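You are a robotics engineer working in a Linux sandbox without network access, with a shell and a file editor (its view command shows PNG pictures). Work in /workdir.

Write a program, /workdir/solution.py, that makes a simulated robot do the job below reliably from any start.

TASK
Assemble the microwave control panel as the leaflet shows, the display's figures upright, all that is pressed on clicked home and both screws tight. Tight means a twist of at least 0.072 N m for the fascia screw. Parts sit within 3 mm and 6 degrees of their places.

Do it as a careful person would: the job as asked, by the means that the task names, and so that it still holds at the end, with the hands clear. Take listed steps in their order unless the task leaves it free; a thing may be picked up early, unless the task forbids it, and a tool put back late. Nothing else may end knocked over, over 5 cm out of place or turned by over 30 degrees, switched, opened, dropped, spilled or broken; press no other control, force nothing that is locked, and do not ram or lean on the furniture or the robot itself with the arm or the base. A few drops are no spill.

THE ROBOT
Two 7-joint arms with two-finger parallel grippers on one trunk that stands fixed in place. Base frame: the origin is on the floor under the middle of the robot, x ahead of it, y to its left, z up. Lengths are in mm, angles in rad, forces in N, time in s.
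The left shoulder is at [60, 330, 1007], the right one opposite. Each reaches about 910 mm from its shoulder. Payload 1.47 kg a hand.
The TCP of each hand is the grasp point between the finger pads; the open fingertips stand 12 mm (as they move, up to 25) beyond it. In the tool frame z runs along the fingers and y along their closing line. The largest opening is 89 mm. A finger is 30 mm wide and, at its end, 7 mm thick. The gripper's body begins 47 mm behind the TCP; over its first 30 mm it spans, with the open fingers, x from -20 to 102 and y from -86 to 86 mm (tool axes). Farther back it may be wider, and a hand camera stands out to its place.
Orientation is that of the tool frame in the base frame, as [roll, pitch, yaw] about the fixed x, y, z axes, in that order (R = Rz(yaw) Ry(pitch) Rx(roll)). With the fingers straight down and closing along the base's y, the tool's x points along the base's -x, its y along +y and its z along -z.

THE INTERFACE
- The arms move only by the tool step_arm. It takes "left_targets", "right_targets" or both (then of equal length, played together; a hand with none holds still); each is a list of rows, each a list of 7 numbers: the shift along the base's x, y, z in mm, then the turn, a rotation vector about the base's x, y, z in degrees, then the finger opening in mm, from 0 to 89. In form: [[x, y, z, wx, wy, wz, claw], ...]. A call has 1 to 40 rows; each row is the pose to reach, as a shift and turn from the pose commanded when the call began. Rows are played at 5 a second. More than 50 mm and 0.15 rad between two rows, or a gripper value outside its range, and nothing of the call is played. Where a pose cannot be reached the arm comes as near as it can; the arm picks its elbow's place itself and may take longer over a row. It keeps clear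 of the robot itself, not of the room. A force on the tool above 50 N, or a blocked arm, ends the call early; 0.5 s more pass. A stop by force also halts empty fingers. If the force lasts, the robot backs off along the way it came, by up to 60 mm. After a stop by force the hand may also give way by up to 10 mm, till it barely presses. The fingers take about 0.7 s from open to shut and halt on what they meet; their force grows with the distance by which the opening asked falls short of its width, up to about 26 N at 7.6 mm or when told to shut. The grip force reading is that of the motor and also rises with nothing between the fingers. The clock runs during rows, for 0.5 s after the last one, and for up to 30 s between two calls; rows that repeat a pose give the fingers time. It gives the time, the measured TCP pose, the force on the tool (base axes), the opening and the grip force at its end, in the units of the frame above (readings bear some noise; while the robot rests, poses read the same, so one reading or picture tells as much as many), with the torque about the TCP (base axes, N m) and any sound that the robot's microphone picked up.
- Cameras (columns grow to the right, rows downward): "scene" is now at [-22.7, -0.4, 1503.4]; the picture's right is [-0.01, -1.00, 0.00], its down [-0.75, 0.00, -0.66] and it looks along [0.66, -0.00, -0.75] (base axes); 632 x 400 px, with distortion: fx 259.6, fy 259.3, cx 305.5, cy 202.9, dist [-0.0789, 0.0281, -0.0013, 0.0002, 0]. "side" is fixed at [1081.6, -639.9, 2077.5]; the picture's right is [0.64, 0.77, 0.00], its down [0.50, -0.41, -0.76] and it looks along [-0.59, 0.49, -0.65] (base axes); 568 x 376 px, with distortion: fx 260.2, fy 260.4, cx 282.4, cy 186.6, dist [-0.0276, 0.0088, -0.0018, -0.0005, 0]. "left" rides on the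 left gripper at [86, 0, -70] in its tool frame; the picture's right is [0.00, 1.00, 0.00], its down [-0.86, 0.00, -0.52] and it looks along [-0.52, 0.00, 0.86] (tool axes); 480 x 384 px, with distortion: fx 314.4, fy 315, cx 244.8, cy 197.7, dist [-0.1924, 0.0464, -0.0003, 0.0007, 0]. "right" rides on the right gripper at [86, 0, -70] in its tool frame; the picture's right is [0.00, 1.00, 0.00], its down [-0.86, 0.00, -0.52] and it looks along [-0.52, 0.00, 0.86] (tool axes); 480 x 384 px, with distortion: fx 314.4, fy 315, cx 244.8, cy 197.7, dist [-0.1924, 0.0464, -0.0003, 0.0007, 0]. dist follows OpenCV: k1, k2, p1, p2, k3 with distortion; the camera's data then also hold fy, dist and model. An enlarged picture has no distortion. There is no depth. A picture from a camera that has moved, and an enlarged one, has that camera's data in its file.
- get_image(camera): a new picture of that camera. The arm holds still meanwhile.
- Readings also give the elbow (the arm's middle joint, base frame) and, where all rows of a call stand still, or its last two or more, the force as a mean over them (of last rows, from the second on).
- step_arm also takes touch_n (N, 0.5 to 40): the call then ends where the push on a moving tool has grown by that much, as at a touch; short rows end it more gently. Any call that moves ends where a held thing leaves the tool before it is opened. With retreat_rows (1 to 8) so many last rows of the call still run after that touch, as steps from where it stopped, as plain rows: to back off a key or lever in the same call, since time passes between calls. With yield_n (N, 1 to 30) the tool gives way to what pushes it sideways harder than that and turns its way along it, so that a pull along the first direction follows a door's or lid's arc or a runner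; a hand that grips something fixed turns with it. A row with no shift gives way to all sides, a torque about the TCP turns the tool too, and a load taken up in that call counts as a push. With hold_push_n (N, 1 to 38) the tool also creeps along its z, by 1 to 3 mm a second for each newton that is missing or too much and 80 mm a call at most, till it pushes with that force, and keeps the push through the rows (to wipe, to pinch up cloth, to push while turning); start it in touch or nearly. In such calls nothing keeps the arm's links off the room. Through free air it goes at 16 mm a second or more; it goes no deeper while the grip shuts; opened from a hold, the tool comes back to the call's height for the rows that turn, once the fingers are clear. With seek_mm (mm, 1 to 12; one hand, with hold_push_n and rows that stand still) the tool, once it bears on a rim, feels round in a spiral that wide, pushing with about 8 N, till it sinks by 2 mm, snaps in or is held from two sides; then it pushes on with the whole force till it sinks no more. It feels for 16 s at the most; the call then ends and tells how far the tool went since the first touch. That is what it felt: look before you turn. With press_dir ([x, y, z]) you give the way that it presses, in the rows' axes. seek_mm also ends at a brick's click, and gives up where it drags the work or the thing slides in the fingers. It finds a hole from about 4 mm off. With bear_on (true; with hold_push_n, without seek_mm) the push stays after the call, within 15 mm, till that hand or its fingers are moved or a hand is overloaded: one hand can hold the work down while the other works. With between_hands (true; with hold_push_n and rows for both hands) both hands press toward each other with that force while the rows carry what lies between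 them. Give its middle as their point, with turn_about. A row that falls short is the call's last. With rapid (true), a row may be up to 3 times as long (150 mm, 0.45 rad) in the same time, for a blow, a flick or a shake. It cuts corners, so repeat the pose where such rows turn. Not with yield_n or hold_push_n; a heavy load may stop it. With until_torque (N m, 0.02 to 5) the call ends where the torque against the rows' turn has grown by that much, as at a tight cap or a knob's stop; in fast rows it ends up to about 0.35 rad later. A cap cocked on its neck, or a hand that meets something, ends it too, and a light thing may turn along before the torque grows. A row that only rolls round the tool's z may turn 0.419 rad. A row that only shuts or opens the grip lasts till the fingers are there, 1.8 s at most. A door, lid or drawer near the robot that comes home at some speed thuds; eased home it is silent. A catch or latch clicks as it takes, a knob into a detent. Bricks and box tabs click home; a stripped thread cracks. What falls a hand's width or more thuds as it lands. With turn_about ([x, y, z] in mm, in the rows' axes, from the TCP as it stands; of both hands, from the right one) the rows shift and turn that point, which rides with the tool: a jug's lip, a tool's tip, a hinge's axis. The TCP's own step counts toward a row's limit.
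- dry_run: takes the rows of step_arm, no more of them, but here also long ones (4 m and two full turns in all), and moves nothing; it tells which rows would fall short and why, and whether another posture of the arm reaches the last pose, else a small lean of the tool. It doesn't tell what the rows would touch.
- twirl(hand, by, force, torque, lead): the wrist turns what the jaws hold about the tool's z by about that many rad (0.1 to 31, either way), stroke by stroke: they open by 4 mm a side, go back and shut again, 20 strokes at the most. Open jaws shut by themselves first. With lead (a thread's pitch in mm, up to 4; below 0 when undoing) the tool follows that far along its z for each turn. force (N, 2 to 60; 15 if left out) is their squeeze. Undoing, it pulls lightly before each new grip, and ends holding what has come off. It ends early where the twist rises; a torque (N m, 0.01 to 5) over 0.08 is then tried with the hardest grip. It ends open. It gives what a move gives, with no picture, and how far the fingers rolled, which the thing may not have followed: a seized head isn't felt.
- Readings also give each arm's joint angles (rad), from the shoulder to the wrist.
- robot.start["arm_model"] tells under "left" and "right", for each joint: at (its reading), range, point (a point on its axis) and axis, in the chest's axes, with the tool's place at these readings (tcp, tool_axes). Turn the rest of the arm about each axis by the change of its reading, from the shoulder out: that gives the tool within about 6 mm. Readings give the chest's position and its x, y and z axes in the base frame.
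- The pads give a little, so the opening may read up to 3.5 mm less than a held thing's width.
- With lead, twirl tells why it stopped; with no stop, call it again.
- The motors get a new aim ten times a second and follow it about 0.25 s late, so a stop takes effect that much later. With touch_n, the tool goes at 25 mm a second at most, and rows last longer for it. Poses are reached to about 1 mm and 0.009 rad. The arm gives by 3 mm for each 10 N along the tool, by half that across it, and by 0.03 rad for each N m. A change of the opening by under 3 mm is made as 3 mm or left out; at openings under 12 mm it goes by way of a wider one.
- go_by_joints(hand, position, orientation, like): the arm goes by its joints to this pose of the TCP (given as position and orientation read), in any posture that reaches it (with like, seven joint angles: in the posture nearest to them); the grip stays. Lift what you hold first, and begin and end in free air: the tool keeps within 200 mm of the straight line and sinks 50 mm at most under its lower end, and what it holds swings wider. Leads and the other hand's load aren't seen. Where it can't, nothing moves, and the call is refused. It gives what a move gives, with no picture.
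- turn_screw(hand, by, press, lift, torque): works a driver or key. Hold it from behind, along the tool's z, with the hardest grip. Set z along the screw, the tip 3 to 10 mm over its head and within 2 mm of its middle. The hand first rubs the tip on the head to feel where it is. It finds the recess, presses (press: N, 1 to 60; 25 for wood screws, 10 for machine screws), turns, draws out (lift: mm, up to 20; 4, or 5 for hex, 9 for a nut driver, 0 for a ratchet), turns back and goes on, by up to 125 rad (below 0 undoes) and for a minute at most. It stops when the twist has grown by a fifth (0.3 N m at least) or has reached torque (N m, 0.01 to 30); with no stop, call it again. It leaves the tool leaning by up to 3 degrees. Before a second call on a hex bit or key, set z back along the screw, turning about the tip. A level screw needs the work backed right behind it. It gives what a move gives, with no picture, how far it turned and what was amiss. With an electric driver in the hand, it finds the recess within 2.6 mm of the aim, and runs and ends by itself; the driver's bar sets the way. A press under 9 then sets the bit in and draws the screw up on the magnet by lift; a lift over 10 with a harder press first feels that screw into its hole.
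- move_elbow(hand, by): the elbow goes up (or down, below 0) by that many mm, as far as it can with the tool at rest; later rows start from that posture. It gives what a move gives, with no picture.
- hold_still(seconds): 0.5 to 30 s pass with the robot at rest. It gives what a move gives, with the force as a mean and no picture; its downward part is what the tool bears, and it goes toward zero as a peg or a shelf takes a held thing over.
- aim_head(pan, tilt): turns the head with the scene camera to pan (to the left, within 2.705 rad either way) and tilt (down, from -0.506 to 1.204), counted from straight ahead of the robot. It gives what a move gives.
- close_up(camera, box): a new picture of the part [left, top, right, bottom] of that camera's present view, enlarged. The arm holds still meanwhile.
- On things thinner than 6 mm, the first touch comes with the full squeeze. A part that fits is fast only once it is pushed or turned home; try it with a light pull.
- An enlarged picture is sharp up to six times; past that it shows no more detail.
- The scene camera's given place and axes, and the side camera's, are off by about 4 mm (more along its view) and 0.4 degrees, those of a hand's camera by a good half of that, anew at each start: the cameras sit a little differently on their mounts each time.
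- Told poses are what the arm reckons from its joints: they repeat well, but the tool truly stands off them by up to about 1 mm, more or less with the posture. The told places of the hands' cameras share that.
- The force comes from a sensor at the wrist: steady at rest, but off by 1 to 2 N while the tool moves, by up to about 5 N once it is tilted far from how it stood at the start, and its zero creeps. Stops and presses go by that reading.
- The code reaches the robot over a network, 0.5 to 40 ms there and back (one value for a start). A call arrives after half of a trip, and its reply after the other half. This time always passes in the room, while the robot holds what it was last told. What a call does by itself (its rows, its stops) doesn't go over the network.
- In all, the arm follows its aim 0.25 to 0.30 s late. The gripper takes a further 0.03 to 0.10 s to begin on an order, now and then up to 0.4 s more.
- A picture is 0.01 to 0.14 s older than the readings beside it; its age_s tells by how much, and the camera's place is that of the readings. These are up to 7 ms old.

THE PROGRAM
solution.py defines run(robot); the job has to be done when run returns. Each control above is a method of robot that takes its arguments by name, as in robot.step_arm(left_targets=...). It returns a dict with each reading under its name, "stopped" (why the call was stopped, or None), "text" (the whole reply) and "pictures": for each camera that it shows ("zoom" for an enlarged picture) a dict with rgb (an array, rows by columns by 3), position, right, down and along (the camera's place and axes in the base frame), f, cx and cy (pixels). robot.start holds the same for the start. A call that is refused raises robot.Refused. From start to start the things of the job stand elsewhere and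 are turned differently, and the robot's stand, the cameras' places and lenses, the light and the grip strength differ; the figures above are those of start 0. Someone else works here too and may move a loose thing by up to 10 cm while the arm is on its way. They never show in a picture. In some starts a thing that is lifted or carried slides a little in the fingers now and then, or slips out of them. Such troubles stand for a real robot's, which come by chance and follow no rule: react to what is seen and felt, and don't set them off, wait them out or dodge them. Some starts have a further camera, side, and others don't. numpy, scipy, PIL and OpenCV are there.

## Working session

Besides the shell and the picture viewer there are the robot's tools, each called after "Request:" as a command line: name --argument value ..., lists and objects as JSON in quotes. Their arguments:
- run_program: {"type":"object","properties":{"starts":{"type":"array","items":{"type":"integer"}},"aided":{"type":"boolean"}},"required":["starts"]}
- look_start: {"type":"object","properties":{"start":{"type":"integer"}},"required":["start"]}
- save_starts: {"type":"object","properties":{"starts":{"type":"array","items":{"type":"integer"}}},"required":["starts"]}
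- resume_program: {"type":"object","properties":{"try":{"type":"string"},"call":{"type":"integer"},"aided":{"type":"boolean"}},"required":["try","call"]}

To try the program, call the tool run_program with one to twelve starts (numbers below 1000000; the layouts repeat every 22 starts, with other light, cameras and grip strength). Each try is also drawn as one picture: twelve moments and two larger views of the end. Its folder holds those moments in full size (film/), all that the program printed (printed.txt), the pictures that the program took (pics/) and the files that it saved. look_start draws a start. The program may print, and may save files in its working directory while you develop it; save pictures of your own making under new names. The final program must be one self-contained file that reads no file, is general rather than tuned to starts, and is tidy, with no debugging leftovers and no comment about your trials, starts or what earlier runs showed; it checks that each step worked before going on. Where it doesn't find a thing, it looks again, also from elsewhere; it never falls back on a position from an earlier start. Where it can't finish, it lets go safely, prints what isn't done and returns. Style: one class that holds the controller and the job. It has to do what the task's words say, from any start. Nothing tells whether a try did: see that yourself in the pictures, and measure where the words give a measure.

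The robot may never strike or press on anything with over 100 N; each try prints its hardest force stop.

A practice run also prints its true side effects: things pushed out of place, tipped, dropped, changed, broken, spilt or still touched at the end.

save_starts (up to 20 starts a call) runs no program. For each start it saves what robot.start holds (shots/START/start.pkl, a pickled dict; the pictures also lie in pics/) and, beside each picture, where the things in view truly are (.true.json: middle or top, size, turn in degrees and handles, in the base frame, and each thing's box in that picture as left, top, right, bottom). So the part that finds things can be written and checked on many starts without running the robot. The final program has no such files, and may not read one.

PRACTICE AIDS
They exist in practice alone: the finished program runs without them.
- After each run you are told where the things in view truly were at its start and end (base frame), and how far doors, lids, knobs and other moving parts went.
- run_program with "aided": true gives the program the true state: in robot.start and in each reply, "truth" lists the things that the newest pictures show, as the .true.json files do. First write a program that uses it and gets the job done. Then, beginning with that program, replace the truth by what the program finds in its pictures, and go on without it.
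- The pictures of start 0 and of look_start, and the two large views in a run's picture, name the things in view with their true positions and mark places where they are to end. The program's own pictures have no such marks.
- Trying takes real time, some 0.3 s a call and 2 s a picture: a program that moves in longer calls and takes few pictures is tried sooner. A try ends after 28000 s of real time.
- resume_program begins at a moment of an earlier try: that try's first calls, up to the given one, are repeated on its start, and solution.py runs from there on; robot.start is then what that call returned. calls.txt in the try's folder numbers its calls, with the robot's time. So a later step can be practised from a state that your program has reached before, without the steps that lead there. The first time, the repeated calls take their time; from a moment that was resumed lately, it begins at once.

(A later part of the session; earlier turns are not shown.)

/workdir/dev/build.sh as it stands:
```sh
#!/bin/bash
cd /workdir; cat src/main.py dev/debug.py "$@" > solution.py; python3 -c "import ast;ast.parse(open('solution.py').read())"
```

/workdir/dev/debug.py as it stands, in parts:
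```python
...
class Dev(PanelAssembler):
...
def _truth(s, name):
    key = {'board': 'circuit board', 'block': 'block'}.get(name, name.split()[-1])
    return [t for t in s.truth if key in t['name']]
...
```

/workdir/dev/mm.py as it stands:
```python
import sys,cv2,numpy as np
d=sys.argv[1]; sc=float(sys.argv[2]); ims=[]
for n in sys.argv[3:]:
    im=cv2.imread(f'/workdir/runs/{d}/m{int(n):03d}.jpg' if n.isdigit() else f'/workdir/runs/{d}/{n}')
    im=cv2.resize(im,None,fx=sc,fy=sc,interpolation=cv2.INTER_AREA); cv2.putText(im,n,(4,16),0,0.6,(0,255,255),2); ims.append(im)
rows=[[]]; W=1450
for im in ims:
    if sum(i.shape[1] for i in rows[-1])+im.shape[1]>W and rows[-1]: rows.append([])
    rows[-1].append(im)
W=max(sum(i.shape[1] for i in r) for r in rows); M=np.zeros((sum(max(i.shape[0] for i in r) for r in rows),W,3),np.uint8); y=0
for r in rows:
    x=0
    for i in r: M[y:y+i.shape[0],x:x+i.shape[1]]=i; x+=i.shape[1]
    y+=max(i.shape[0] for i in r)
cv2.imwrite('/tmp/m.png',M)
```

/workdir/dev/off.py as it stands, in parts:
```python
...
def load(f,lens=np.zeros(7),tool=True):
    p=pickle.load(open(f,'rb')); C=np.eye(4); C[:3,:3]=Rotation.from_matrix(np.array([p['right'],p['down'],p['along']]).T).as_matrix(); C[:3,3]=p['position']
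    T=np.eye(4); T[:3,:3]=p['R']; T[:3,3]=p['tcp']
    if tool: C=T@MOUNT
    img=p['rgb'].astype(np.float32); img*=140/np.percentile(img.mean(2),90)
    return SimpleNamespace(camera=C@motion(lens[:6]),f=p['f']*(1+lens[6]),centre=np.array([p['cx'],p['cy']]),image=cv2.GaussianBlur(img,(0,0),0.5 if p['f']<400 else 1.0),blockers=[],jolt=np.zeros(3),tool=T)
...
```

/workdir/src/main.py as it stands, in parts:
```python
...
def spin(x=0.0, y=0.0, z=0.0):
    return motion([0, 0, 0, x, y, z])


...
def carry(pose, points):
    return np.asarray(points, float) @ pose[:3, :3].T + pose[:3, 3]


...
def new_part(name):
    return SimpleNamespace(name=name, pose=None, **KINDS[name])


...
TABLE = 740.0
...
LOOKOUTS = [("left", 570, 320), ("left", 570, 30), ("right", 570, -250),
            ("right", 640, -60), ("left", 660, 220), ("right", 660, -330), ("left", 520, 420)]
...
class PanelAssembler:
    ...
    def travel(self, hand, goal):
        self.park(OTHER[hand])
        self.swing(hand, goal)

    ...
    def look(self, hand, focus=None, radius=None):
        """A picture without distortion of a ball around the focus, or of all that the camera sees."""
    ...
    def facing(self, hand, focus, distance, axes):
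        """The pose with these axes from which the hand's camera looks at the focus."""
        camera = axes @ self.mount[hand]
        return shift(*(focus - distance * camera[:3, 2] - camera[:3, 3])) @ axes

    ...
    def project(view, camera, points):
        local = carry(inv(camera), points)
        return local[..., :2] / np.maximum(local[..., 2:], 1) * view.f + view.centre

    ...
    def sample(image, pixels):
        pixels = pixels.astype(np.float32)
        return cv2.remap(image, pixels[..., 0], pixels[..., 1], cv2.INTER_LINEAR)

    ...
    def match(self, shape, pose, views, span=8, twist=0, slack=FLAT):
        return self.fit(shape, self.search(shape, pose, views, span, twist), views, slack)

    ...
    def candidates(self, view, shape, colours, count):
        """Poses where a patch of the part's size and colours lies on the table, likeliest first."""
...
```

```bash
cd /workdir; awk '/STEP 3 /,/STEP 4 /' runs/055_start49/log.txt | cut -c1-220; echo ....; awk '/STEP 23 /,/STEP 24 /' runs/055_start49/log.txt | cut -c1-220; echo ...; awk '/STEP 14 /,/STEP 16 /' runs/055_start50/log.txt | grep -v grip | cut -c1-260
```

```text
  61   90.6 STEP 3 set a display on
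  66   95.1     m012 find q=0.93 [532.8 241.0 740.0]@-94.7 d [-1.2 -1.0 0.0 0.0 0.0 -4.7]
  66   95.1   is_upright 0.9351634
  67   95.1     m013 find q=0.45 [865.0 144.4 740.0]@-8.2 d [-3.0 0.4 0.0 0.0 0.0 1.8]
  67   95.1   is_upright 0.57606846
  67   95.1   find display [865.0 144.4 740.0]@171.8 TRUE display module [533.0 242.0 751.0]@-95.0 tilt 0 z [740.0, 763.0]
  67   95.1   plan left tilt 28 grip [11.7 -0.0 31.1]@180.0 twist 5/112
  72  103.4     m014 locate q=0.48 [858.6 148.3 744.7]@171.7 d [-6.5 3.9 4.7 0.0 0.0 -0.1]
  81  111.5     m015 find q=0.82 [611.4 75.9 739.6]@-86.7 d [-0.6 -0.1 -0.4 0.0 0.0 1.2]
  81  111.5     m016 find q=0.58 [611.4 75.6 739.6]@93.3 d [-0.6 -0.4 -0.4 0.0 0.0 1.2]
  81  111.5   find housing [611.4 75.9 740.0]@-86.7 TRUE panel housing [612.0 76.0 759.0]@-87.0 tilt 0 z [740.0, 779.0]
  84  116.6     m017 find q=0.96 [533.1 240.9 740.0]@-94.7 d [-0.9 -1.1 0.0 0.0 0.0 5.3]
  84  116.6   is_upright 0.9367298
  85  116.6     m018 find q=0.43 [865.5 144.8 740.0]@-8.1 d [-2.5 0.8 0.0 0.0 0.0 1.9]
  86  116.6     m019 find q=0.37 [861.5 242.1 740.0]@-1.3 d [-10.5 -1.9 0.0 0.0 0.0 8.7]
  89  120.1     m020 find q=0.97 [533.4 241.2 740.0]@-94.9 d [-0.6 1.2 0.0 0.0 0.0 -4.9]
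  89  120.1   is_upright 1.2016544
  89  120.1   find display [533.4 241.2 740.0]@-94.9 TRUE display module [533.0 242.0 751.0]@-95.0 tilt 0 z [740.0, 763.0]
  89  120.1   plan left tilt 0 grip [-0.0 0.0 24.8]@90.0 twist 6/22
  94  128.7     m021 locate q=0.99 [532.7 241.6 740.4]@-94.8 d [-0.7 0.3 0.4 0.0 0.0 0.1]
  96  132.3   grip 55.9 26.1
  97  132.3     m022 measure_held q=0.98 [533.0 241.7 740.5]@-94.8 d [0.3 -0.0 0.0 -0.1 -0.4 -0.1] [0.98]
  97  132.3   measure_held [533.0 241.7 740.5]@-94.8 tilt 0.4 TRUE display module [533.0 242.0 751.0]@-95.0 tilt 0 z [740.0, 763.0]
 103  138.8     m023 locate q=0.85 [611.3 76.4 739.8]@-86.8 d [-0.1 0.5 -0.2 0.0 0.0 -0.1]
 104  138.8     m024 measure_held q=0.98 [607.5 145.4 804.1]@-87.0 d [0.1 0.0 0.1 0.0 -0.2 0.0] [0.98, 0.98, 0.47, 0.49, 0.6]
 104  138.8   measure_held [607.5 145.4 804.1]@-87.0 tilt 0.3 TRUE display module [607.0 146.0 815.0]@-87.0 tilt 0 z [804.0, 827.0]
 106  143.4   lower err [0.2 -0.3 7.0 -0.0 -0.3 0.3] F [-0.1 0.0 0.3]
 107  143.4     m025 insert q=0.66 [610.8 76.2 739.3]@-86.9 d [-0.5 -0.2 -0.5 0.0 0.0 -0.1]
 108  146.1       hold 16 [-1.8 0.4 14.9]
 108  146.1       HEARD snap
 109  148.7   push 16 err [-0.2 -0.5 1.2 -0.0 -0.6 -0.1] F [2.5 0.0 1.8]
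 111  151.0 CHECKPOINT real 285
 111  151.0 STEP 4 click a display home
....
 591  905.5 STEP 23 set button 4 on
 596  910.4     m095 find q=0.73 [741.5 -153.7 740.0]@-90.0 d [1.5 0.3 0.0 0.0 0.0 0.0]
 596  910.4   find red button [741.5 -153.7 740.0]@-90.0 TRUE red panel button [741.0 -154.0 746.0]@-105.0 tilt 0 z [740.0, 752.0]
 596  910.4   plan right tilt 0 grip [-0.0 -0.0 27.9]@165.0 twist 0/45
 601  917.4     m096 locate q=0.98 [740.9 -153.7 740.1]@-90.0 d [-0.5 0.0 0.1 0.0 0.0 0.0]
 603  921.0   grip 0.0 21.7
 613  931.8     m097 find q=0.69 [610.4 77.0 740.5]@-87.2 d [-1.6 3.0 0.5 0.0 0.0 0.8]
 613  931.8     m098 find q=0.44 [610.4 76.5 740.6]@92.8 d [-1.6 2.5 0.6 0.0 0.0 0.7]
 613  931.8   find housing [610.4 77.0 740.0]@-87.2 TRUE panel housing [610.0 77.0 759.0]@-87.0 tilt 0 z [740.0, 779.0]
 618  939.6     m099 find q=0.72 [668.1 -183.1 740.0]@-90.0 d [2.1 0.9 0.0 0.0 0.0 0.0]
 618  939.6   find red button [668.1 -183.1 740.0]@-90.0 TRUE red panel button [668.0 -184.0 746.0]@-112.0 tilt 0 z [740.0, 752.0]
 618  939.6   plan right tilt 0 grip [-0.0 -0.0 27.9]@165.0 twist 1/46
 623  946.4     m100 locate q=0.93 [667.6 -183.6 739.8]@-90.0 d [-0.5 -0.5 -0.2 0.0 0.0 0.0]
 625  949.9   grip 15.6 26.7
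 626  949.9     m101 measure_held q=0.92 [667.1 -183.7 739.7]@-150.0 d [-0.5 -0.1 -0.1 0.4 -1.4 0.0] [0.92]
 626  949.9   measure_held [667.1 -183.7 739.7]@-150.0 tilt 1.4 TRUE red panel button [668.0 -184.0 746.0]@-112.0 tilt 0 z [740.0, 752.0]
 632  957.7     m102 locate q=0.84 [610.0 78.8 741.3]@-87.1 d [-0.4 1.8 1.3 0.0 0.0 0.1]
 633  957.7     m103 measure_held q=0.86 [601.7 11.2 806.7]@-87.3 d [-0.1 -0.2 -1.6 0.1 -0.0 0.0] [0.86, 0.86, 0.86, 0.17, 0.16]
 633  957.7   measure_held [601.7 11.2 806.7]@-87.3 tilt 0.1 TRUE red panel button [602.0 12.0 813.0]@-47.0 tilt 1 z [807.0, 819.0]
 635  961.8   lower err [-0.2 -0.3 3.8 -0.0 -0.1 -0.2] F [-0.5 0.0 0.5]
 636  961.8     m104 insert q=0.78 [609.6 79.2 740.9]@-87.2 d [-0.4 0.4 -0.4 0.0 0.0 -0.1]
 637  964.6       hold 8 [0.7 0.1 6.6]
 637  964.6       HEARD snap
 638  967.1   push 8 err [-0.7 -1.1 -1.4 0.1 -0.1 -0.2] F [0.1 -0.1 1.2]
 640  969.4 CHECKPOINT real 1654
 640  969.4 STEP 24 click button 4 home
...
 345  448.8 STEP 14 tighten the left screw
 352  456.8     m075 locate q=0.67 [620.4 49.9 741.8]@-97.0 d [-0.7 -0.9 0.8 0.0 0.0 0.1]
 354  461.1   lower err [0.2 -0.2 -0.1 -0.1 -0.2 -0.2] F [-0.2 -0.6 1.2]
 415  572.8       hold 37 [-3.2 -0.1 5.1]
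 416  572.8       turn 0.085 True [-3.2 -0.1 5.1]  stopped in row 11 (left hand): the torque grew by the amount asked; the commanded pose is now the measured one
 417  575.4       hold 37 [-2.8 -0.1 4.4]
 418  575.4       turn 0.085 True [-2.8 -0.1 4.4]  stopped in row 11 (left hand): the torque grew by the amount asked; the commanded pose is now the measured one
 419  589.5       hold 37 [-3.2 -1.2 39.3]
 420  589.5       turn 0.1275 False [-3.2 -1.2 39.3] [639.0 208.0 777.0]@-106.0 tilt 0 z [768.0, 786.0] None
 421  598.0       hold 37 [-5.3 -4.5 41.4]
 422  598.0       turn 0.1275 False [-5.3 -4.5 41.4] [639.0 208.0 777.0]@-107.0 tilt 0 z [768.0, 786.0] None
 423  607.8       hold 37 [-10.2 -6.4 42.3]
 424  607.8       turn 0.1275 False [-10.2 -6.4 42.3] [640.0 208.0 777.0]@-109.0 tilt 0 z [768.0, 786.0] None
 425  608.7 CHECKPOINT real 930
 425  608.7 STEP 15 tighten the right screw
 432  616.2     m076 locate q=0.76 [620.8 51.7 740.8]@-97.1 d [0.5 1.8 -1.0 0.0 0.0 -0.1]
 434  620.4   lower err [0.2 0.4 0.8 -0.1 0.0 -0.2] F [-0.2 0.4 1.0]
 495  732.8       hold 37 [-1.6 -0.3 4.5]
 496  732.8       turn 0.085 True [-1.6 -0.3 4.5] block [734.0 -239.0 748.0]@-92.0 tilt 0 z [740.0, 756.0] stopped in row 11 (right hand): the torque grew by the amount asked; the commanded pose is now the measured one
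 497  735.4       hold 37 [-1.3 -0.4 4.2]
 498  735.4       turn 0.085 True [-1.3 -0.4 4.2] block [734.0 -239.0 748.0]@-92.0 tilt 0 z [740.0, 756.0] stopped in row 11 (right hand): the torque grew by the amount asked; the commanded pose is now the measured one
 499  748.3       hold 37 [-3.2 -2.3 40.4]
 500  748.3       turn 0.1275 False [-3.2 -2.3 40.4] block [734.0 -239.0 748.0]@-92.0 tilt 0 z [740.0, 756.0] None
 501  760.5       hold 37 [0.2 -5.8 39.2]
 502  760.5       turn 0.1275 False [0.2 -5.8 39.2] [601.0 -106.0 777.0]@-109.0 tilt 0 z [768.0, 786.0] None
 503  772.3       hold 37 [-2.7 -9.7 40.3]
 504  772.3       turn 0.1275 False [-2.7 -9.7 40.3] [602.0 -106.0 777.0]@-111.0 tilt 0 z [768.0, 786.0] None
 505  774.0 CHECKPOINT real 1288
 505  774.0 STEP 16 read the buttons' colours
```

```bash
cd /workdir; head -10 runs/055_start53/log.txt | cut -c1-200; for d in runs/055_* runs/052_*; do echo $d $(head -4 $d/log.txt | grep -o "q=[0-9.]* \[[^]]*\]@[-0-9.]*" | tr '\n' ' ') $(grep -m1 "find housing" $d/log.txt | grep -o "TRUE.*tilt" | cut -c19-); done; python3 dev/mm.py 055_start49 0.8 12 13 14 20
```

```text
   0    0.0 STEP 1 find the housing
   7    8.8     m001 find q=0.54 [623.6 19.8 734.8]@-89.2 d [-0.4 -0.2 -5.2 0.0 0.0 1.4]
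   7    8.8     m002 find q=0.68 [624.6 19.8 734.5]@90.4 d [0.6 -0.2 -5.5 0.0 0.0 0.9]
   7    8.8   find housing [624.6 19.8 740.0]@90.4 TRUE panel housing [625.0 23.0 759.0]@-90.0 tilt 0 z [740.0, 779.0]
  20   28.8     m003 calibrate q=0.72 [626.2 24.7 738.5]@90.0 d [-5.4 -5.1 -1.5 0.0 0.0 -0.4]
  20   28.8   calibrate right [ 3.28 -4.85  2.95 -0.11  0.05  0.04  1.22] [626.2 24.7 738.5]@90.0
  33   47.3     m004 calibrate q=0.84 [624.5 23.1 739.6]@90.2 d [4.3 -2.6 1.1 0.0 0.0 -0.6]
  33   47.3   calibrate left [-1.98 -0.4  -5.75  0.07 -0.14  0.24 -0.07] [624.5 23.1 739.6]@90.2
  33   47.3 CHECKPOINT real 71
  33   47.3 STEP 2 lay the board in
runs/055_start24 q=0.83 [603.2 33.9 739.8]@-96.8 q=0.78 [603.2 33.9 739.8]@83.2 [600.0 32.0 759.0]@-97.0 tilt
runs/055_start44 q=0.57 [610.9 9.5 742.9]@-71.3 q=0.54 [610.9 9.5 742.9]@108.7 [608.0 13.0 759.0]@-72.0 tilt
runs/055_start45 q=0.69 [639.6 71.4 742.3]@-84.2 q=0.63 [639.6 71.4 742.3]@95.8 [643.0 70.0 759.0]@-85.0 tilt
runs/055_start46 q=0.81 [601.2 36.1 743.8]@-97.1 q=0.75 [601.2 36.1 743.8]@82.9 [600.0 33.0 759.0]@-97.0 tilt
runs/055_start47 q=0.89 [609.5 49.6 738.2]@-90.1 q=0.82 [609.5 49.6 738.2]@89.9 [611.0 50.0 759.0]@-90.0 tilt
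runs/055_start48 q=0.85 [596.1 47.4 735.4]@-85.7 q=0.78 [596.1 47.4 735.5]@94.3 [598.0 49.0 759.0]@-85.0 tilt
runs/055_start49 q=0.62 [614.3 73.5 740.1]@-87.5 q=0.60 [614.3 73.5 740.1]@92.5 [614.0 76.0 759.0]@-87.0 tilt
runs/055_start50 q=0.76 [621.5 48.5 743.9]@-97.1 q=0.70 [621.5 48.5 743.9]@82.9 [622.0 50.0 759.0]@-97.0 tilt
runs/055_start51 q=0.91 [605.8 12.0 740.8]@-73.2 q=0.87 [605.8 12.0 740.8]@106.8 [605.0 14.0 759.0]@-73.0 tilt
runs/055_start52 q=0.96 [597.1 59.7 740.4]@-103.0 q=0.90 [597.1 59.7 740.4]@77.0 [599.0 63.0 759.0]@-103.0 tilt
runs/055_start53 q=0.54 [623.6 19.8 734.8]@-89.2 q=0.68 [624.6 19.8 734.5]@90.4 [625.0 23.0 759.0]@-90.0 tilt
runs/055_start54 q=0.80 [624.5 21.3 742.4]@-81.5 q=0.73 [624.5 21.3 742.5]@98.5 [624.0 23.0 759.0]@-81.0 tilt
runs/052_start22 q=0.92 [610.6 10.5 737.3]@-71.5 q=0.87 [610.6 10.5 737.3]@108.5 [608.0 13.0 759.0]@-72.0 tilt
runs/052_start23 q=0.72 [640.9 71.2 739.0]@-84.5 q=0.66 [640.9 71.2 739.0]@95.5 [643.0 70.0 759.0]@-85.0 tilt
runs/052_start26 q=0.85 [594.8 51.0 736.3]@-85.4 q=0.79 [594.8 51.0 736.3]@94.6 [598.0 49.0 759.0]@-85.0 tilt
runs/052_start27 q=0.63 [612.7 77.4 741.7]@-87.4 q=0.59 [612.7 77.4 741.7]@92.6 [614.0 76.0 759.0]@-87.0 tilt
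runs/052_start28 q=0.64 [618.6 52.2 738.5]@-97.2 q=0.43 [618.4 52.2 738.7]@83.0 [622.0 50.0 759.0]@-97.0 tilt
runs/052_start29 q=0.92 [601.7 13.4 741.0]@-72.9 q=0.87 [601.7 13.4 741.1]@107.1 [605.0 15.0 759.0]@-73.0 tilt
runs/052_start30 q=0.97 [601.6 60.8 738.4]@-102.9 q=0.90 [601.6 60.8 738.4]@77.1 [599.0 63.0 759.0]@-103.0 tilt
runs/052_start31 q=0.77 [623.0 23.3 741.1]@-90.0 q=0.70 [623.0 23.3 741.2]@90.0 [625.0 23.0 759.0]@-90.0 tilt
runs/052_start32 q=0.77 [624.7 24.2 744.1]@-81.5 q=0.71 [624.7 24.2 744.1]@98.5 [624.0 23.0 759.0]@-81.0 tilt
```

View /tmp/m.png

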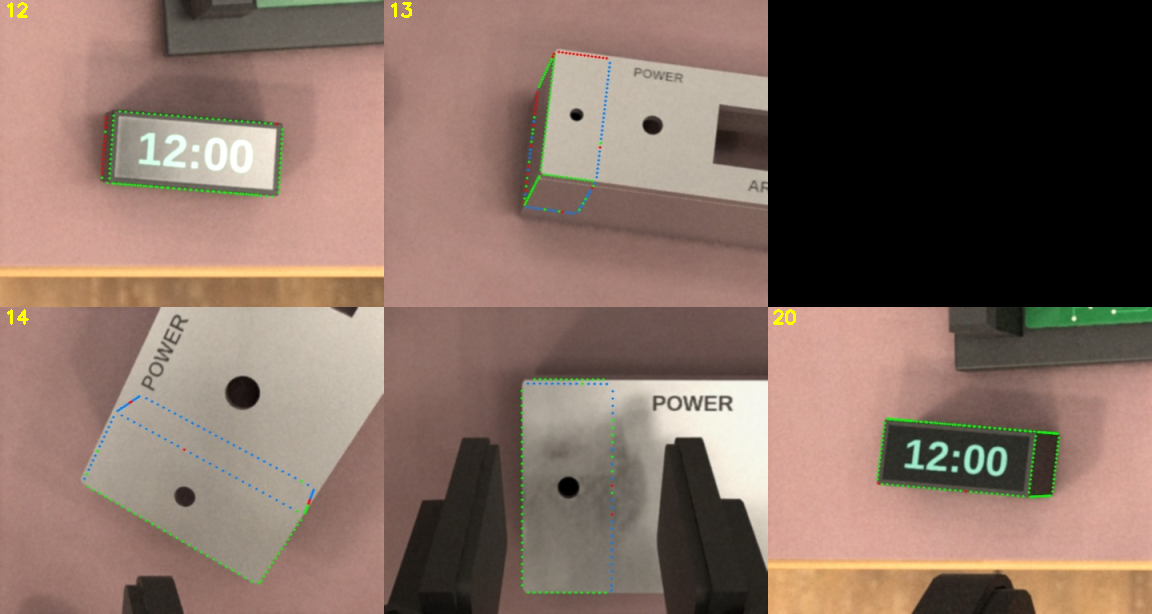

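```bash
cd /workdir; ls runs/055_start53 | grep -v "^m[0-9]\|^cp"; awk '/STEP 14 /,/STEP 16 /' runs/055_start53/log.txt | grep -v grip | cut -c1-160; ls dev; ls shots | head -30
```

```text
calls.txt
film
film.png
log.txt
pics
printed.txt
solution.py
 310  408.9 STEP 14 tighten the left screw
 317  417.2     m068 locate q=0.80 [625.4 23.1 740.8]@-90.0 d [0.2 -1.7 1.5 0.0 0.0 0.2]
 319  422.4   lower err [0.5 0.1 -0.3 -0.1 0.2 0.1] F [0.3 0.1 -0.1]
 380  534.9       hold 37 [-1.2 0.6 3.1]
 381  534.9       turn 0.085 True [-1.2 0.6 3.1] [625.0 182.0 777.0]@-45.0 tilt 0 z [768.0, 786.0] stopped in row 11 (left hand): the torque grew by the amount 
 382  537.4       hold 37 [-2.3 0.1 4.2]
 383  537.4       turn 0.085 True [-2.3 0.1 4.2] [625.0 182.0 777.0]@-46.0 tilt 0 z [768.0, 786.0] stopped in row 10 (left hand): the torque grew by the amount 
 384  542.8       hold 37 [-2.1 0.9 4.4]
 385  542.8       turn 0.1275 True [-2.1 0.9 4.4] [625.0 182.0 777.0]@-47.0 tilt 0 z [768.0, 786.0] stopped in row 19 (left hand): the torque grew by the amount
 386  546.4       hold 37 [-2.7 0.7 4.9]
 387  546.4       turn 0.1275 True [-2.7 0.7 4.9] [626.0 182.0 777.0]@-47.0 tilt 0 z [768.0, 786.0] stopped in row 13 (left hand): the torque grew by the amount
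 388  553.1       hold 37 [-4.3 1.1 5.7]
 389  553.1       turn 0.1275 True [-4.3 1.1 5.7] [626.0 182.0 777.0]@-49.0 tilt 0 z [768.0, 786.0] stopped in row 21 (left hand): the torque grew by the amount
 390  554.1 CHECKPOINT real 880
 390  554.1 STEP 15 tighten the right screw
 397  562.4     m069 locate q=0.66 [624.8 25.0 739.6]@-90.1 d [-0.5 2.0 -1.2 0.0 0.0 -0.2]
 399  566.9   lower err [0.5 0.2 1.8 0.1 0.0 0.3] F [-0.1 0.5 -0.1]
 460  680.0       hold 37 [-1.8 0.1 2.8]
 461  680.0       turn 0.085 True [-1.8 0.1 2.8] [625.0 -134.0 777.0]@-172.0 tilt 0 z [768.0, 786.0] stopped in row 11 (right hand): the torque grew by the amou
 462  682.6       hold 37 [-2.3 0.1 3.5]
 463  682.6       turn 0.085 True [-2.3 0.1 3.5] [625.0 -134.0 777.0]@-172.0 tilt 0 z [768.0, 786.0] stopped in row 11 (right hand): the torque grew by the amou
 464  695.5       hold 37 [-2.8 -1.7 41.1]
 465  695.5       turn 0.1275 False [-2.8 -1.7 41.1] [625.0 -134.0 777.0]@-175.0 tilt 0 z [768.0, 786.0] None
 466  707.2       hold 37 [-3.2 -5.9 42.2]
 467  707.2       turn 0.1275 False [-3.2 -5.9 42.2] [625.0 -134.0 777.0]@-178.0 tilt 0 z [768.0, 786.0] None
 468  719.4       hold 37 [-4.4 -8.9 42.2]
 469  719.4       turn 0.1275 False [-4.4 -8.9 42.2] [625.0 -134.0 777.0]@-179.0 tilt 0 z [768.0, 786.0] None
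 470  720.4 CHECKPOINT real 1238
 470  720.4 STEP 16 read the buttons' colours
b.sh
build.sh
bundle.py
debug.py
dims.py
e1.py
e10.py
e11.py
e12.py
e13.py
e14.py
e15.py
e16.py
e17.py
e18.py
e19.py
e2.py
e20.py
e21.py
e22.py
e3.py
e4.py
e5.py
e6.py
e7.py
e8.py
e9.py
lib.py
meas.py
mm.py
mont.py
off.py
sm.sh
vis.py
0
1
10
2
3
4
5
6
7
8
9
```

```bash
cd /workdir; awk '/STEP 2 /,/STEP 3 /' runs/055_start50/log.txt | cut -c1-200; sed -n 58,80p runs/055_start50/calls.txt | cut -c1-250; cat runs/055_start50/printed.txt
```

```text
  33   45.5 STEP 2 lay the board in
  38   48.9     m005 find q=0.75 [734.7 23.4 751.1]@-89.0 d [-5.3 -0.6 1.1 0.0 0.0 1.6]
  38   48.9     m006 find q=0.19 [734.7 22.3 751.1]@91.0 d [-5.3 -1.7 1.1 0.0 0.0 1.6]
  38   48.9   find board [734.7 23.4 750.0]@-89.0 TRUE panel circuit board [734.0 24.0 768.0]@-89.0 tilt 0 z [750.0, 785.0]
  38   48.9   plan left tilt 12 grip [-11.2 7.2 34.1]@90.0 twist 24/18
  43   59.0     m007 locate q=0.62 [733.4 24.2 751.1]@-89.2 d [-1.3 0.8 1.1 0.0 0.0 -0.1]
  45   63.8   grip 26.0 28.1
  46   63.8     m008 measure_held q=0.69 [733.4 24.0 751.7]@-89.1 d [0.0 0.3 0.5 -0.3 0.0 0.1] [0.69]
  46   63.8   measure_held [733.4 24.0 751.7]@-89.1 tilt 0.3 TRUE panel circuit board [734.0 24.0 768.0]@-89.0 tilt 0 z [750.0, 785.0]
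  52   70.6     m009 locate q=0.68 [621.7 48.7 741.2]@-97.1 d [-0.1 -0.8 0.5 0.0 0.0 -0.0]
  53   70.6     m010 measure_held q=0.64 [622.6 50.0 802.1]@-97.2 d [0.7 0.0 -2.0 -0.4 -3.2 0.1] [0.64, 0.63, 0.64, 0.43, 0.37]
  53   70.6   measure_held [622.6 50.0 802.1]@-97.2 tilt 3.0 TRUE panel circuit board [621.0 50.0 818.0]@-97.0 tilt 4 z [797.0, 839.0]
  55   74.8   lower err [-0.2 -0.6 9.6 -0.1 -0.0 -0.2] F [0.1 -0.1 -0.8]
  56   74.8     m011 insert q=0.00 [621.7 48.7 741.2]@-97.1 d [-0.0 0.0 0.0 0.0 0.0 -0.1]
  63   78.8     m012 find q=0.75 [621.8 49.3 740.7]@-97.0 d [-0.2 -0.7 0.7 0.0 0.0 1.2]
  63   78.8     m013 find q=0.69 [621.8 49.3 740.7]@83.0 d [-0.2 -0.7 0.7 0.0 0.0 1.2]
  63   78.8   find housing [621.8 49.3 740.0]@-97.0 TRUE panel housing [622.0 50.0 759.0]@-97.0 tilt 0 z [740.0, 779.0]
  67   86.3     m014 locate q=0.69 [621.9 49.0 741.2]@-97.1 d [0.1 -0.4 1.2 0.0 0.0 -0.1]
  68   86.3     m015 measure_held q=0.65 [622.7 49.5 802.6]@-97.2 d [0.6 -0.1 -1.1 -0.4 -2.7 0.1] [0.62, 0.62, 0.65, 0.36, 0.41]
  68   86.3   measure_held [622.7 49.5 802.6]@-97.2 tilt 2.8 TRUE panel circuit board [622.0 50.0 820.0]@-97.0 tilt 3 z [800.0, 839.0]
  70   91.0   lower err [0.3 1.1 7.3 0.0 0.0 -0.1] F [-0.4 0.5 -0.7]
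  71   91.0     m016 insert q=0.00 [621.8 49.0 741.3]@-97.1 d [-0.1 0.0 0.1 0.0 0.0 -0.0]
  75   96.1   FAIL lower Refused('the rows must be a list of 1 to 40 entries')
  82   99.8     m017 find q=0.76 [621.8 49.3 740.4]@-97.0 d [-0.2 -0.7 0.4 0.0 0.0 1.2]
  82   99.8     m018 find q=0.69 [621.8 49.3 740.5]@83.0 d [-0.2 -0.7 0.5 0.0 0.0 1.2]
  82   99.8   find housing [621.8 49.3 740.0]@-97.0 TRUE panel housing [622.0 50.0 759.0]@-97.0 tilt 0 z [740.0, 779.0]
  86  107.9     m019 locate q=0.71 [621.9 48.5 741.0]@-97.1 d [0.0 -0.8 1.0 0.0 0.0 -0.1]
  87  107.9     m020 measure_held q=0.63 [623.9 49.6 801.7]@-97.1 d [1.2 -0.1 -1.9 -0.5 -4.8 -0.1] [0.55, 0.63, 0.63, 0.34, 0.41]
  87  107.9   measure_held [623.9 49.6 801.7]@-97.1 tilt 4.8 TRUE panel circuit board [622.0 49.0 818.0]@-97.0 tilt 5 z [797.0, 839.0]
  89  112.6   lower err [1.0 -0.7 9.6 -0.3 -0.0 -0.3] F [-0.5 0.5 0.5]
  90  112.6     m021 insert q=0.46 [621.9 49.4 741.3]@-97.1 d [0.1 0.9 0.3 0.0 0.0 0.0]
  91  115.2   push 4 err [0.3 -0.3 9.5 0.2 0.2 0.0] F [-0.4 0.5 3.7]
  92  118.4       STOP step_arm stopped in row 2 (left hand): it sank and bears again, or is held from two sides; the commanded pose is now the measured one
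  93  120.9   push 4 err [0.2 1.5 -0.0 1.2 -0.3 0.4] F [-0.4 0.6 2.9]
  95  123.2 CHECKPOINT real 184
  95  123.2 STEP 3 set a display on
58 77.3 s step_arm
59 78.8 s go_by_joints
60 78.8 s close_up
61 80.6 s close_up
62 80.6 s close_up
63 80.7 s close_up
64 83.9 s go_by_joints
65 83.9 s close_up
66 86.3 s step_arm
67 86.3 s close_up
68 86.6 s close_up
69 89.1 s step_arm
70 91.0 s step_arm
71 91.0 s close_up
72 92.8 s step_arm
73 93.5 s step_arm
74 95.1 s go_by_joints
75 96.1 s step_arm
76 97.0 s step_arm
77 97.7 s step_arm
78 99.8 s go_by_joints
79 99.8 s close_up
80 102.1 s close_up
Try 1 to lay the board in failed: the panel is no longer under the hand.
Try 2 to lay the board in failed: the panel is no longer under the hand.
Try 3 to lay the board in failed: the rows must be a list of 1 to 40 entries.
The panel is assembled.
```

```bash
cd /workdir; cat > /tmp/e.py <<'EOF'

def run(robot):
    s = Dev(robot); part = new_part("display"); out = []
    for hand, x, y in [LOOKOUTS[0], LOOKOUTS[1], LOOKOUTS[4], LOOKOUTS[6]]:
        s.travel(hand, s.facing(hand, np.array([x, y, TABLE]), 480, spin(y=-36) @ spin(x=180)))
        overview = s.look(hand)
        for guess in s.candidates(overview, part.shape, part.colours, 6)[:2]:
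            view = s.look(hand, carry(guess, (0, 0, 11)), 50)
            pose, q = s.match(part.shape, guess, [view], 11, 14, (20, 20, 0, 0, 0, 20))
            cells = np.dstack([*np.mgrid[-26:26.1:0.25, -11:11.1:0.25], np.full((209, 89), 22.6)])
            patch = s.sample(view.image, s.project(view, view.camera, carry(pose, cells)))
            out.append((q, pose, patch, _truth(s, 'display')))
    pickle.dump(out, open('faces.pkl', 'wb'))
EOF
dev/build.sh /tmp/e.py
```

```text
(no output)
```

Request:
run_program --starts '[49,24,51,88,89,91,94,96]' --aided true

```text
start 49: the program ran to its end; ended at 15 s after 17 calls; force stops 0; side effects: none; picture: runs/056_start49/film.png
truly, at the start (base frame, mm): panel housing middle [614.0, 76.0, 759.0], turned -87.0 degrees; panel circuit board middle [725.0, 112.0, 768.0], turned -82.0 degrees; panel fascia middle [837.0, -9.0, 755.0], turned -98.0 degrees; display module middle [533.0, 242.0, 751.0], turned -95.0 degrees; plug-in relay middle [636.0, 287.0, 748.0], turned -105.0 degrees; plug-in relay middle [653.0, 326.0, 748.0], turned -110.0 degrees; buzzer middle [577.0, 407.0, 747.0], turned -82.0 degrees; blue panel button middle [557.0, -155.0, 746.0], turned -123.0 degrees; yellow panel button middle [684.0, -124.0, 746.0], turned -107.0 degrees; white panel button middle [591.0, -192.0, 746.0], turned -94.0 degrees; red panel button middle [741.0, -154.0, 746.0], turned -105.0 degrees; green panel button middle [688.0, -285.0, 746.0], turned -101.0 degrees; panel knob middle [879.0, 241.0, 748.0], turned -117.0 degrees; panel knob middle [808.0, 254.0, 748.0], turned -118.0 degrees; fascia screw middle [747.0, -237.0, 757.0], turned -82.0 degrees; fascia screw middle [752.0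, -273.0, 757.0], turned -82.0 degrees
truly, at the end (base frame, mm): panel housing middle [614.0, 76.0, 759.0], turned -87.0 degrees; panel circuit board middle [725.0, 112.0, 768.0], turned -82.0 degrees; panel fascia middle [837.0, -9.0, 755.0], turned -98.0 degrees; display module middle [533.0, 242.0, 751.0], turned -95.0 degrees; plug-in relay middle [636.0, 287.0, 748.0], turned -105.0 degrees; plug-in relay middle [653.0, 326.0, 748.0], turned -110.0 degrees; buzzer middle [577.0, 407.0, 747.0], turned -82.0 degrees; blue panel button middle [557.0, -155.0, 746.0], turned -123.0 degrees; yellow panel button middle [684.0, -124.0, 746.0], turned -107.0 degrees; white panel button middle [591.0, -192.0, 746.0], turned -94.0 degrees; red panel button middle [741.0, -154.0, 746.0], turned -105.0 degrees; panel knob middle [879.0, 241.0, 748.0], turned -117.0 degrees; panel knob middle [808.0, 254.0, 748.0], turned -118.0 degrees; fascia screw middle [747.0, -237.0, 757.0], turned -82.0 degrees; fascia screw middle [752.0, -273.0, 757.0], turned -82.0 degrees; purple screwdriver middle [794.0, -352.0, 755.0], turned -1.0 degrees

start 24: the program ran to its end; ended at 17 s after 17 calls; force stops 0; side effects: none; picture: runs/056_start24/film.png
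truly, at the start (base frame, mm): panel housing middle [600.0, 32.0, 759.0], turned -97.0 degrees; panel circuit board middle [718.0, 21.0, 768.0], turned -87.0 degrees; panel fascia middle [824.0, -54.0, 755.0], turned -93.0 degrees; display module middle [612.0, 343.0, 751.0], turned -100.0 degrees; plug-in relay middle [732.0, 205.0, 748.0], turned -79.0 degrees; plug-in relay middle [568.0, 387.0, 748.0], turned -124.0 degrees; buzzer middle [678.0, 403.0, 747.0], turned -108.0 degrees; blue panel button middle [549.0, -196.0, 746.0], turned -95.0 degrees; yellow panel button middle [611.0, -200.0, 746.0], turned -116.0 degrees; white panel button middle [664.0, -299.0, 746.0], turned -104.0 degrees; red panel button middle [653.0, -212.0, 746.0], turned -93.0 degrees; green panel button middle [592.0, -274.0, 746.0], turned -109.0 degrees; panel knob middle [676.0, 345.0, 748.0], turned -118.0 degrees; panel knob middle [744.0, 299.0, 748.0], turned -100.0 degrees; fascia screw middle [704.0, -194.0, 757.0], turned -75.0 degrees; fascia screw middle [713.0, -229.0, 757.0], turned -75.0 degrees
truly, at the end (base frame, mm): panel housing middle [600.0, 32.0, 759.0], turned -97.0 degrees; panel circuit board middle [718.0, 21.0, 768.0], turned -87.0 degrees; panel fascia middle [824.0, -54.0, 755.0], turned -93.0 degrees; display module middle [612.0, 343.0, 751.0], turned -100.0 degrees; plug-in relay middle [732.0, 205.0, 748.0], turned -79.0 degrees; plug-in relay middle [568.0, 387.0, 748.0], turned -124.0 degrees; buzzer middle [678.0, 403.0, 747.0], turned -108.0 degrees; blue panel button middle [549.0, -196.0, 746.0], turned -95.0 degrees; yellow panel button middle [611.0, -200.0, 746.0], turned -116.0 degrees; white panel button middle [664.0, -299.0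, 746.0], turned -104.0 degrees; red panel button middle [653.0, -212.0, 746.0], turned -93.0 degrees; green panel button middle [592.0, -274.0, 746.0], turned -109.0 degrees; panel knob middle [676.0, 345.0, 748.0], turned -118.0 degrees; panel knob middle [744.0, 299.0, 748.0], turned -100.0 degrees; purple screwdriver middle [626.0, -387.0, 755.0], turned 22.0 degrees

start 51: the program ran to its end; ended at 16 s after 17 calls; force stops 0; side effects: none; picture: runs/056_start51/film.png
truly, at the start (base frame, mm): panel housing middle [605.0, 14.0, 759.0], turned -73.0 degrees; panel circuit board middle [733.0, 64.0, 768.0], turned -89.0 degrees; panel fascia middle [811.0, 82.0, 755.0], turned -89.0 degrees; display module middle [572.0, 290.0, 751.0], turned -70.0 degrees; plug-in relay middle [666.0, 222.0, 748.0], turned -72.0 degrees; plug-in relay middle [664.0, 361.0, 748.0], turned -121.0 degrees; buzzer middle [784.0, 391.0, 747.0], turned -123.0 degrees; blue panel button middle [660.0, -250.0, 746.0], turned -98.0 degrees; yellow panel button middle [566.0, -199.0, 746.0], turned -90.0 degrees; white panel button middle [744.0, -259.0, 746.0], turned -93.0 degrees; red panel button middle [702.0, -210.0, 746.0], turned -103.0 degrees; green panel button middle [596.0, -260.0, 746.0], turned -69.0 degrees; panel knob middle [734.0, 270.0, 748.0], turned -61.0 degrees; panel knob middle [763.0, 343.0, 748.0], turned -103.0 degrees; fascia screw middle [753.0, -132.0, 757.0], turned -80.0 degrees; fascia screw middle [760.0, -167.0, 757.0], turned -80.0 degrees
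truly, at the end (base frame, mm): panel housing middle [605.0, 14.0, 759.0], turned -73.0 degrees; panel circuit board middle [733.0, 64.0, 768.0], turned -89.0 degrees; panel fascia middle [811.0, 82.0, 755.0], turned -89.0 degrees; display module middle [572.0, 290.0, 751.0], turned -70.0 degrees; plug-in relay middle [666.0, 222.0, 748.0], turned -72.0 degrees; plug-in relay middle [664.0, 361.0, 748.0], turned -121.0 degrees; buzzer middle [784.0, 391.0, 747.0], turned -123.0 degrees; blue panel button middle [660.0, -250.0, 746.0], turned -98.0 degrees; yellow panel button middle [566.0, -199.0, 746.0], turned -90.0 degrees; white panel button middle [744.0, -259.0, 746.0], turned -93.0 degrees; red panel button middle [702.0, -210.0, 746.0], turned -103.0 degrees; panel knob middle [734.0, 270.0, 748.0], turned -61.0 degrees; panel knob middle [763.0, 343.0, 748.0], turned -103.0 degrees; fascia screw middle [753.0, -132.0, 757.0], turned -80.0 degrees; fascia screw middle [760.0, -167.0, 757.0], turned -80.0 degrees

start 88: the program ran to its end; ended at 16 s after 17 calls; force stops 0; side effects: none; picture: runs/056_start88/film.png
truly, at the start (base frame, mm): panel housing middle [608.0, 13.0, 759.0], turned -72.0 degrees; panel circuit board middle [741.0, 29.0, 768.0], turned -89.0 degrees; panel fascia middle [818.0, 6.0, 755.0], turned -93.0 degrees; display module middle [625.0, 312.0, 751.0], turned -60.0 degrees; plug-in relay middle [672.0, 218.0, 748.0], turned -90.0 degrees; plug-in relay middle [593.0, 395.0, 748.0], turned -120.0 degrees; buzzer middle [641.0, 413.0, 747.0], turned -75.0 degrees; blue panel button middle [744.0, -180.0, 746.0], turned -92.0 degrees; yellow panel button middle [567.0, -229.0, 746.0], turned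 -113.0 degrees; white panel button middle [641.0, -315.0, 746.0], turned -109.0 degrees; red panel button middle [698.0, -195.0, 746.0], turned -86.0 degrees; green panel button middle [557.0, -271.0, 746.0], turned -89.0 degrees; panel knob middle [688.0, 324.0, 748.0], turned -73.0 degrees; panel knob middle [762.0, 415.0, 748.0], turned -73.0 degrees; fascia screw middle [720.0, -250.0, 757.0], turned -116.0 degrees; fascia screw middle [705.0, -282.0, 757.0], turned -116.0 degrees
truly, at the end (base frame, mm): panel housing middle [608.0, 13.0, 759.0], turned -72.0 degrees; panel circuit board middle [741.0, 29.0, 768.0], turned -89.0 degrees; panel fascia middle [818.0, 6.0, 755.0], turned -93.0 degrees; display module middle [625.0, 312.0, 751.0], turned -60.0 degrees; plug-in relay middle [672.0, 218.0, 748.0], turned -90.0 degrees; plug-in relay middle [593.0, 395.0, 748.0], turned -120.0 degrees; buzzer middle [641.0, 413.0, 747.0], turned -75.0 degrees; blue panel button middle [744.0, -180.0, 746.0], turned -92.0 degrees; yellow panel button middle [567.0, -229.0, 746.0], turned -113.0 degrees; white panel button middle [641.0, -315.0, 746.0], turned -109.0 degrees; red panel button middle [698.0, -195.0, 746.0], turned -86.0 degrees; green panel button middle [557.0, -271.0, 746.0], turned -89.0 degrees; panel knob middle [688.0, 324.0, 748.0], turned -73.0 degrees; panel knob middle [762.0, 415.0, 748.0], turned -73.0 degrees; fascia screw block middle [712.0, -266.0, 748.0], turned -116.0 degrees

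start 89: the program ran to its end; ended at 17 s after 17 calls; force stops 0; side effects: none; picture: runs/056_start89/film.png
truly, at the start (base frame, mm): panel housing middle [643.0, 70.0, 759.0], turned -85.0 degrees; panel circuit board middle [740.0, 50.0, 768.0], turned -90.0 degrees; panel fascia middle [822.0, 78.0, 755.0], turned -94.0 degrees; display module middle [610.0, 300.0, 751.0], turned -63.0 degrees; plug-in relay middle [678.0, 282.0, 748.0], turned -82.0 degrees; plug-in relay middle [628.0, 366.0, 748.0], turned -71.0 degrees; buzzer middle [603.0, 447.0, 747.0], turned -50.0 degrees; blue panel button middle [741.0, -251.0, 746.0], turned -63.0 degrees; yellow panel button middle [564.0, -164.0, 746.0], turned -86.0 degrees; white panel button middle [602.0, -272.0, 746.0], turned -88.0 degrees; red panel button middle [707.0, -153.0, 746.0], turned -95.0 degrees; green panel button middle [719.0, -193.0, 746.0], turned -88.0 degrees; panel knob middle [719.0, 332.0, 748.0], turned -116.0 degrees; panel knob middle [774.0, 387.0, 748.0], turned -104.0 degrees; fascia screw middle [772.0, -192.0, 757.0], turned -98.0 degrees; purple screwdriver middle [615.0, -378.0, 755.0], turned 14.0 degrees
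truly, at the end (base frame, mm): panel housing middle [643.0, 70.0, 759.0], turned -85.0 degrees; panel circuit board middle [740.0, 50.0, 768.0], turned -90.0 degrees; panel fascia middle [822.0, 78.0, 755.0], turned -94.0 degrees; display module middle [610.0, 300.0, 751.0], turned -63.0 degrees; plug-in relay middle [678.0, 282.0, 748.0], turned -82.0 degrees; plug-in relay middle [628.0, 366.0, 748.0], turned -71.0 degrees; buzzer middle [603.0, 447.0, 747.0], turned -50.0 degrees; blue panel button middle [741.0, -251.0, 746.0], turned -63.0 degrees; yellow panel button middle [564.0, -164.0, 746.0], turned -86.0 degrees; white panel button middle [602.0, -272.0, 746.0], turned -88.0 degrees; red panel button middle [707.0, -153.0, 746.0], turned -95.0 degrees; green panel button middle [719.0, -193.0, 746.0], turned -88.0 degrees; panel knob middle [719.0, 332.0, 748.0], turned -116.0 degrees; panel knob middle [774.0, 387.0, 748.0], turned -104.0 degrees; fascia screw middle [772.0, -192.0, 757.0], turned -98.0 degrees; purple screwdriver middle [615.0, -378.0, 755.0], turned 14.0 degrees

start 91: the program ran to its end; ended at 17 s after 17 calls; force stops 0; side effects: none; picture: runs/056_start91/film.png
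truly, at the start (base frame, mm): panel housing middle [611.0, 51.0, 759.0], turned -90.0 degrees; panel circuit board middle [749.0, 18.0, 768.0], turned -88.0 degrees; panel fascia middle [832.0, -15.0, 755.0], turned -86.0 degrees; display module middle [643.0, 307.0, 751.0], turned -116.0 degrees; plug-in relay middle [783.0, 197.0, 748.0], turned -71.0 degrees; plug-in relay middle [632.0, 391.0, 748.0], turned -59.0 degrees; buzzer middle [715.0, 407.0, 747.0], turned -118.0 degrees; blue panel button middle [575.0, -203.0, 746.0], turned -80.0 degrees; yellow panel button middle [542.0, -155.0, 746.0], turned -72.0 degrees; white panel button middle [525.0, -214.0, 746.0], turned -115.0 degrees; red panel button middle [694.0, -97.0, 746.0], turned -67.0 degrees; green panel button middle [559.0, -250.0, 746.0], turned -73.0 degrees; panel knob middle [730.0, 234.0, 748.0], turned -76.0 degrees; panel knob middle [857.0, 369.0, 748.0], turned -123.0 degrees; fascia screw middle [734.0, -176.0, 757.0], turned -82.0 degrees; fascia screw middle [738.0, -212.0, 757.0], turned -82.0 degrees
truly, at the end (base frame, mm): panel housing middle [611.0, 51.0, 759.0], turned -90.0 degrees; panel circuit board middle [749.0, 18.0, 768.0], turned -88.0 degrees; panel fascia middle [832.0, -15.0, 755.0], turned -86.0 degrees; display module middle [643.0, 307.0, 751.0], turned -116.0 degrees; plug-in relay middle [783.0, 197.0, 748.0], turned -71.0 degrees; plug-in relay middle [632.0, 391.0, 748.0], turned -59.0 degrees; buzzer middle [715.0, 407.0, 747.0], turned -118.0 degrees; blue panel button middle [575.0, -203.0, 746.0], turned -80.0 degrees; yellow panel button middle [542.0, -155.0, 746.0], turned -72.0 degrees; white panel button middle [525.0, -214.0, 746.0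], turned -115.0 degrees; red panel button middle [694.0, -97.0, 746.0], turned -67.0 degrees; green panel button middle [559.0, -250.0, 746.0], turned -73.0 degrees; panel knob middle [730.0, 234.0, 748.0], turned -76.0 degrees; panel knob middle [857.0, 369.0, 748.0], turned -123.0 degrees; fascia screw middle [738.0, -212.0, 757.0], turned -82.0 degrees; purple screwdriver middle [746.0, -316.0, 755.0], turned 5.0 degrees

start 94: the program ran to its end; ended at 17 s after 17 calls; force stops 0; side effects: none; picture: runs/056_start94/film.png
truly, at the start (base frame, mm): panel housing middle [622.0, 50.0, 759.0], turned -97.0 degrees; panel circuit board middle [734.0, 24.0, 768.0], turned -89.0 degrees; panel fascia middle [826.0, 84.0, 755.0], turned -94.0 degrees; display module middle [724.0, 222.0, 751.0], turned -53.0 degrees; plug-in relay middle [610.0, 330.0, 748.0], turned -55.0 degrees; plug-in relay middle [570.0, 342.0, 748.0], turned -88.0 degrees; buzzer middle [632.0, 418.0, 747.0], turned -112.0 degrees; blue panel button middle [565.0, -187.0, 746.0], turned -58.0 degrees; yellow panel button middle [522.0, -214.0, 746.0], turned -67.0 degrees; white panel button middle [712.0, -180.0, 746.0], turned -79.0 degrees; red panel button middle [658.0, -189.0, 746.0], turned -65.0 degrees; green panel button middle [614.0, -209.0, 746.0], turned -99.0 degrees; panel knob middle [683.0, 353.0, 748.0], turned -95.0 degrees; panel knob middle [730.0, 409.0, 748.0], turned -81.0 degrees; fascia screw middle [735.0, -222.0, 757.0], turned -92.0 degrees; fascia screw middle [734.0, -258.0, 757.0], turned -92.0 degrees
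truly, at the end (base frame, mm): panel housing middle [622.0, 50.0, 759.0], turned -97.0 degrees; panel circuit board middle [734.0, 24.0, 768.0], turned -89.0 degrees; panel fascia middle [826.0, 84.0, 755.0], turned -94.0 degrees; display module middle [724.0, 222.0, 751.0], turned -53.0 degrees; plug-in relay middle [610.0, 330.0, 748.0], turned -55.0 degrees; plug-in relay middle [570.0, 342.0, 748.0], turned -88.0 degrees; buzzer middle [632.0, 418.0, 747.0], turned -112.0 degrees; blue panel button middle [565.0, -187.0, 746.0], turned -58.0 degrees; yellow panel button middle [522.0, -214.0, 746.0], turned -67.0 degrees; white panel button middle [712.0, -180.0, 746.0], turned -79.0 degrees; red panel button middle [658.0, -189.0, 746.0], turned -65.0 degrees; green panel button middle [614.0, -209.0, 746.0], turned -99.0 degrees; panel knob middle [683.0, 353.0, 748.0], turned -95.0 degrees; panel knob middle [730.0, 409.0, 748.0], turned -81.0 degrees; fascia screw middle [735.0, -222.0, 757.0], turned -92.0 degrees; fascia screw middle [734.0, -258.0, 757.0], turned -92.0 degrees

start 96: the program ran to its end; ended at 16 s after 17 calls; force stops 0; side effects: none; picture: runs/056_start96/film.png
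truly, at the start (base frame, mm): panel housing middle [599.0, 63.0, 759.0], turned -103.0 degrees; panel circuit board middle [737.0, 35.0, 768.0], turned -88.0 degrees; panel fascia middle [815.0, 54.0, 755.0], turned -93.0 degrees; display module middle [560.0, 318.0, 751.0], turned -79.0 degrees; plug-in relay middle [747.0, 209.0, 748.0], turned -71.0 degrees; plug-in relay middle [607.0, 306.0, 748.0], turned -98.0 degrees; buzzer middle [783.0, 357.0, 747.0], turned -119.0 degrees; blue panel button middle [654.0, -146.0, 746.0], turned -129.0 degrees; yellow panel button middle [545.0, -166.0, 746.0], turned -122.0 degrees; white panel button middle [592.0, -280.0, 746.0], turned -92.0 degrees; red panel button middle [641.0, -217.0, 746.0], turned -86.0 degrees; green panel button middle [548.0, -207.0, 746.0], turned -112.0 degrees; panel knob middle [819.0, 289.0, 748.0], turned -97.0 degrees; panel knob middle [718.0, 330.0, 748.0], turned -83.0 degrees; fascia screw middle [708.0, -196.0, 757.0], turned -62.0 degrees; fascia screw middle [725.0, -227.0, 757.0], turned -62.0 degrees
truly, at the end (base frame, mm): panel housing middle [599.0, 63.0, 759.0], turned -103.0 degrees; panel circuit board middle [737.0, 35.0, 768.0], turned -88.0 degrees; panel fascia middle [815.0, 54.0, 755.0], turned -93.0 degrees; display module middle [560.0, 318.0, 751.0], turned -79.0 degrees; plug-in relay middle [747.0, 209.0, 748.0], turned -71.0 degrees; plug-in relay middle [607.0, 306.0, 748.0], turned -98.0 degrees; buzzer middle [783.0, 357.0, 747.0], turned -119.0 degrees; blue panel button middle [654.0, -146.0, 746.0], turned -129.0 degrees; yellow panel button middle [545.0, -166.0, 746.0], turned -122.0 degrees; white panel button middle [592.0, -280.0, 746.0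], turned -92.0 degrees; red panel button middle [641.0, -217.0, 746.0], turned -86.0 degrees; green panel button middle [548.0, -207.0, 746.0], turned -112.0 degrees; panel knob middle [819.0, 289.0, 748.0], turned -97.0 degrees; panel knob middle [718.0, 330.0, 748.0], turned -83.0 degrees; fascia screw middle [708.0, -196.0, 757.0], turned -62.0 degrees; fascia screw middle [725.0, -227.0, 757.0], turned -62.0 degrees
```

```bash
cd /workdir; cat > /tmp/f.py <<'EOF'
import pickle, glob, numpy as np, cv2
rows=[]
for f in sorted(glob.glob('runs/056_*/faces.pkl')):
    row=[]
    for q,pose,patch,tr in pickle.load(open(f,'rb')):
        im=np.clip(patch[::, ::-1].transpose(1,0,2)[:,:,::-1]*1.2,0,255).astype(np.uint8).copy()
        cv2.putText(im,f'{q:.2f}',(0,12),0,0.45,(0,255,255),1)
        row.append(cv2.resize(im,None,fx=0.7,fy=0.7,interpolation=cv2.INTER_AREA))
    while len(row)<8: row.append(np.zeros_like(row[0]))
    rows.append(np.hstack(row))
cv2.imwrite('/tmp/m.png',np.vstack(rows))
EOF
python3 /tmp/f.py
```

```text
(no output)
```

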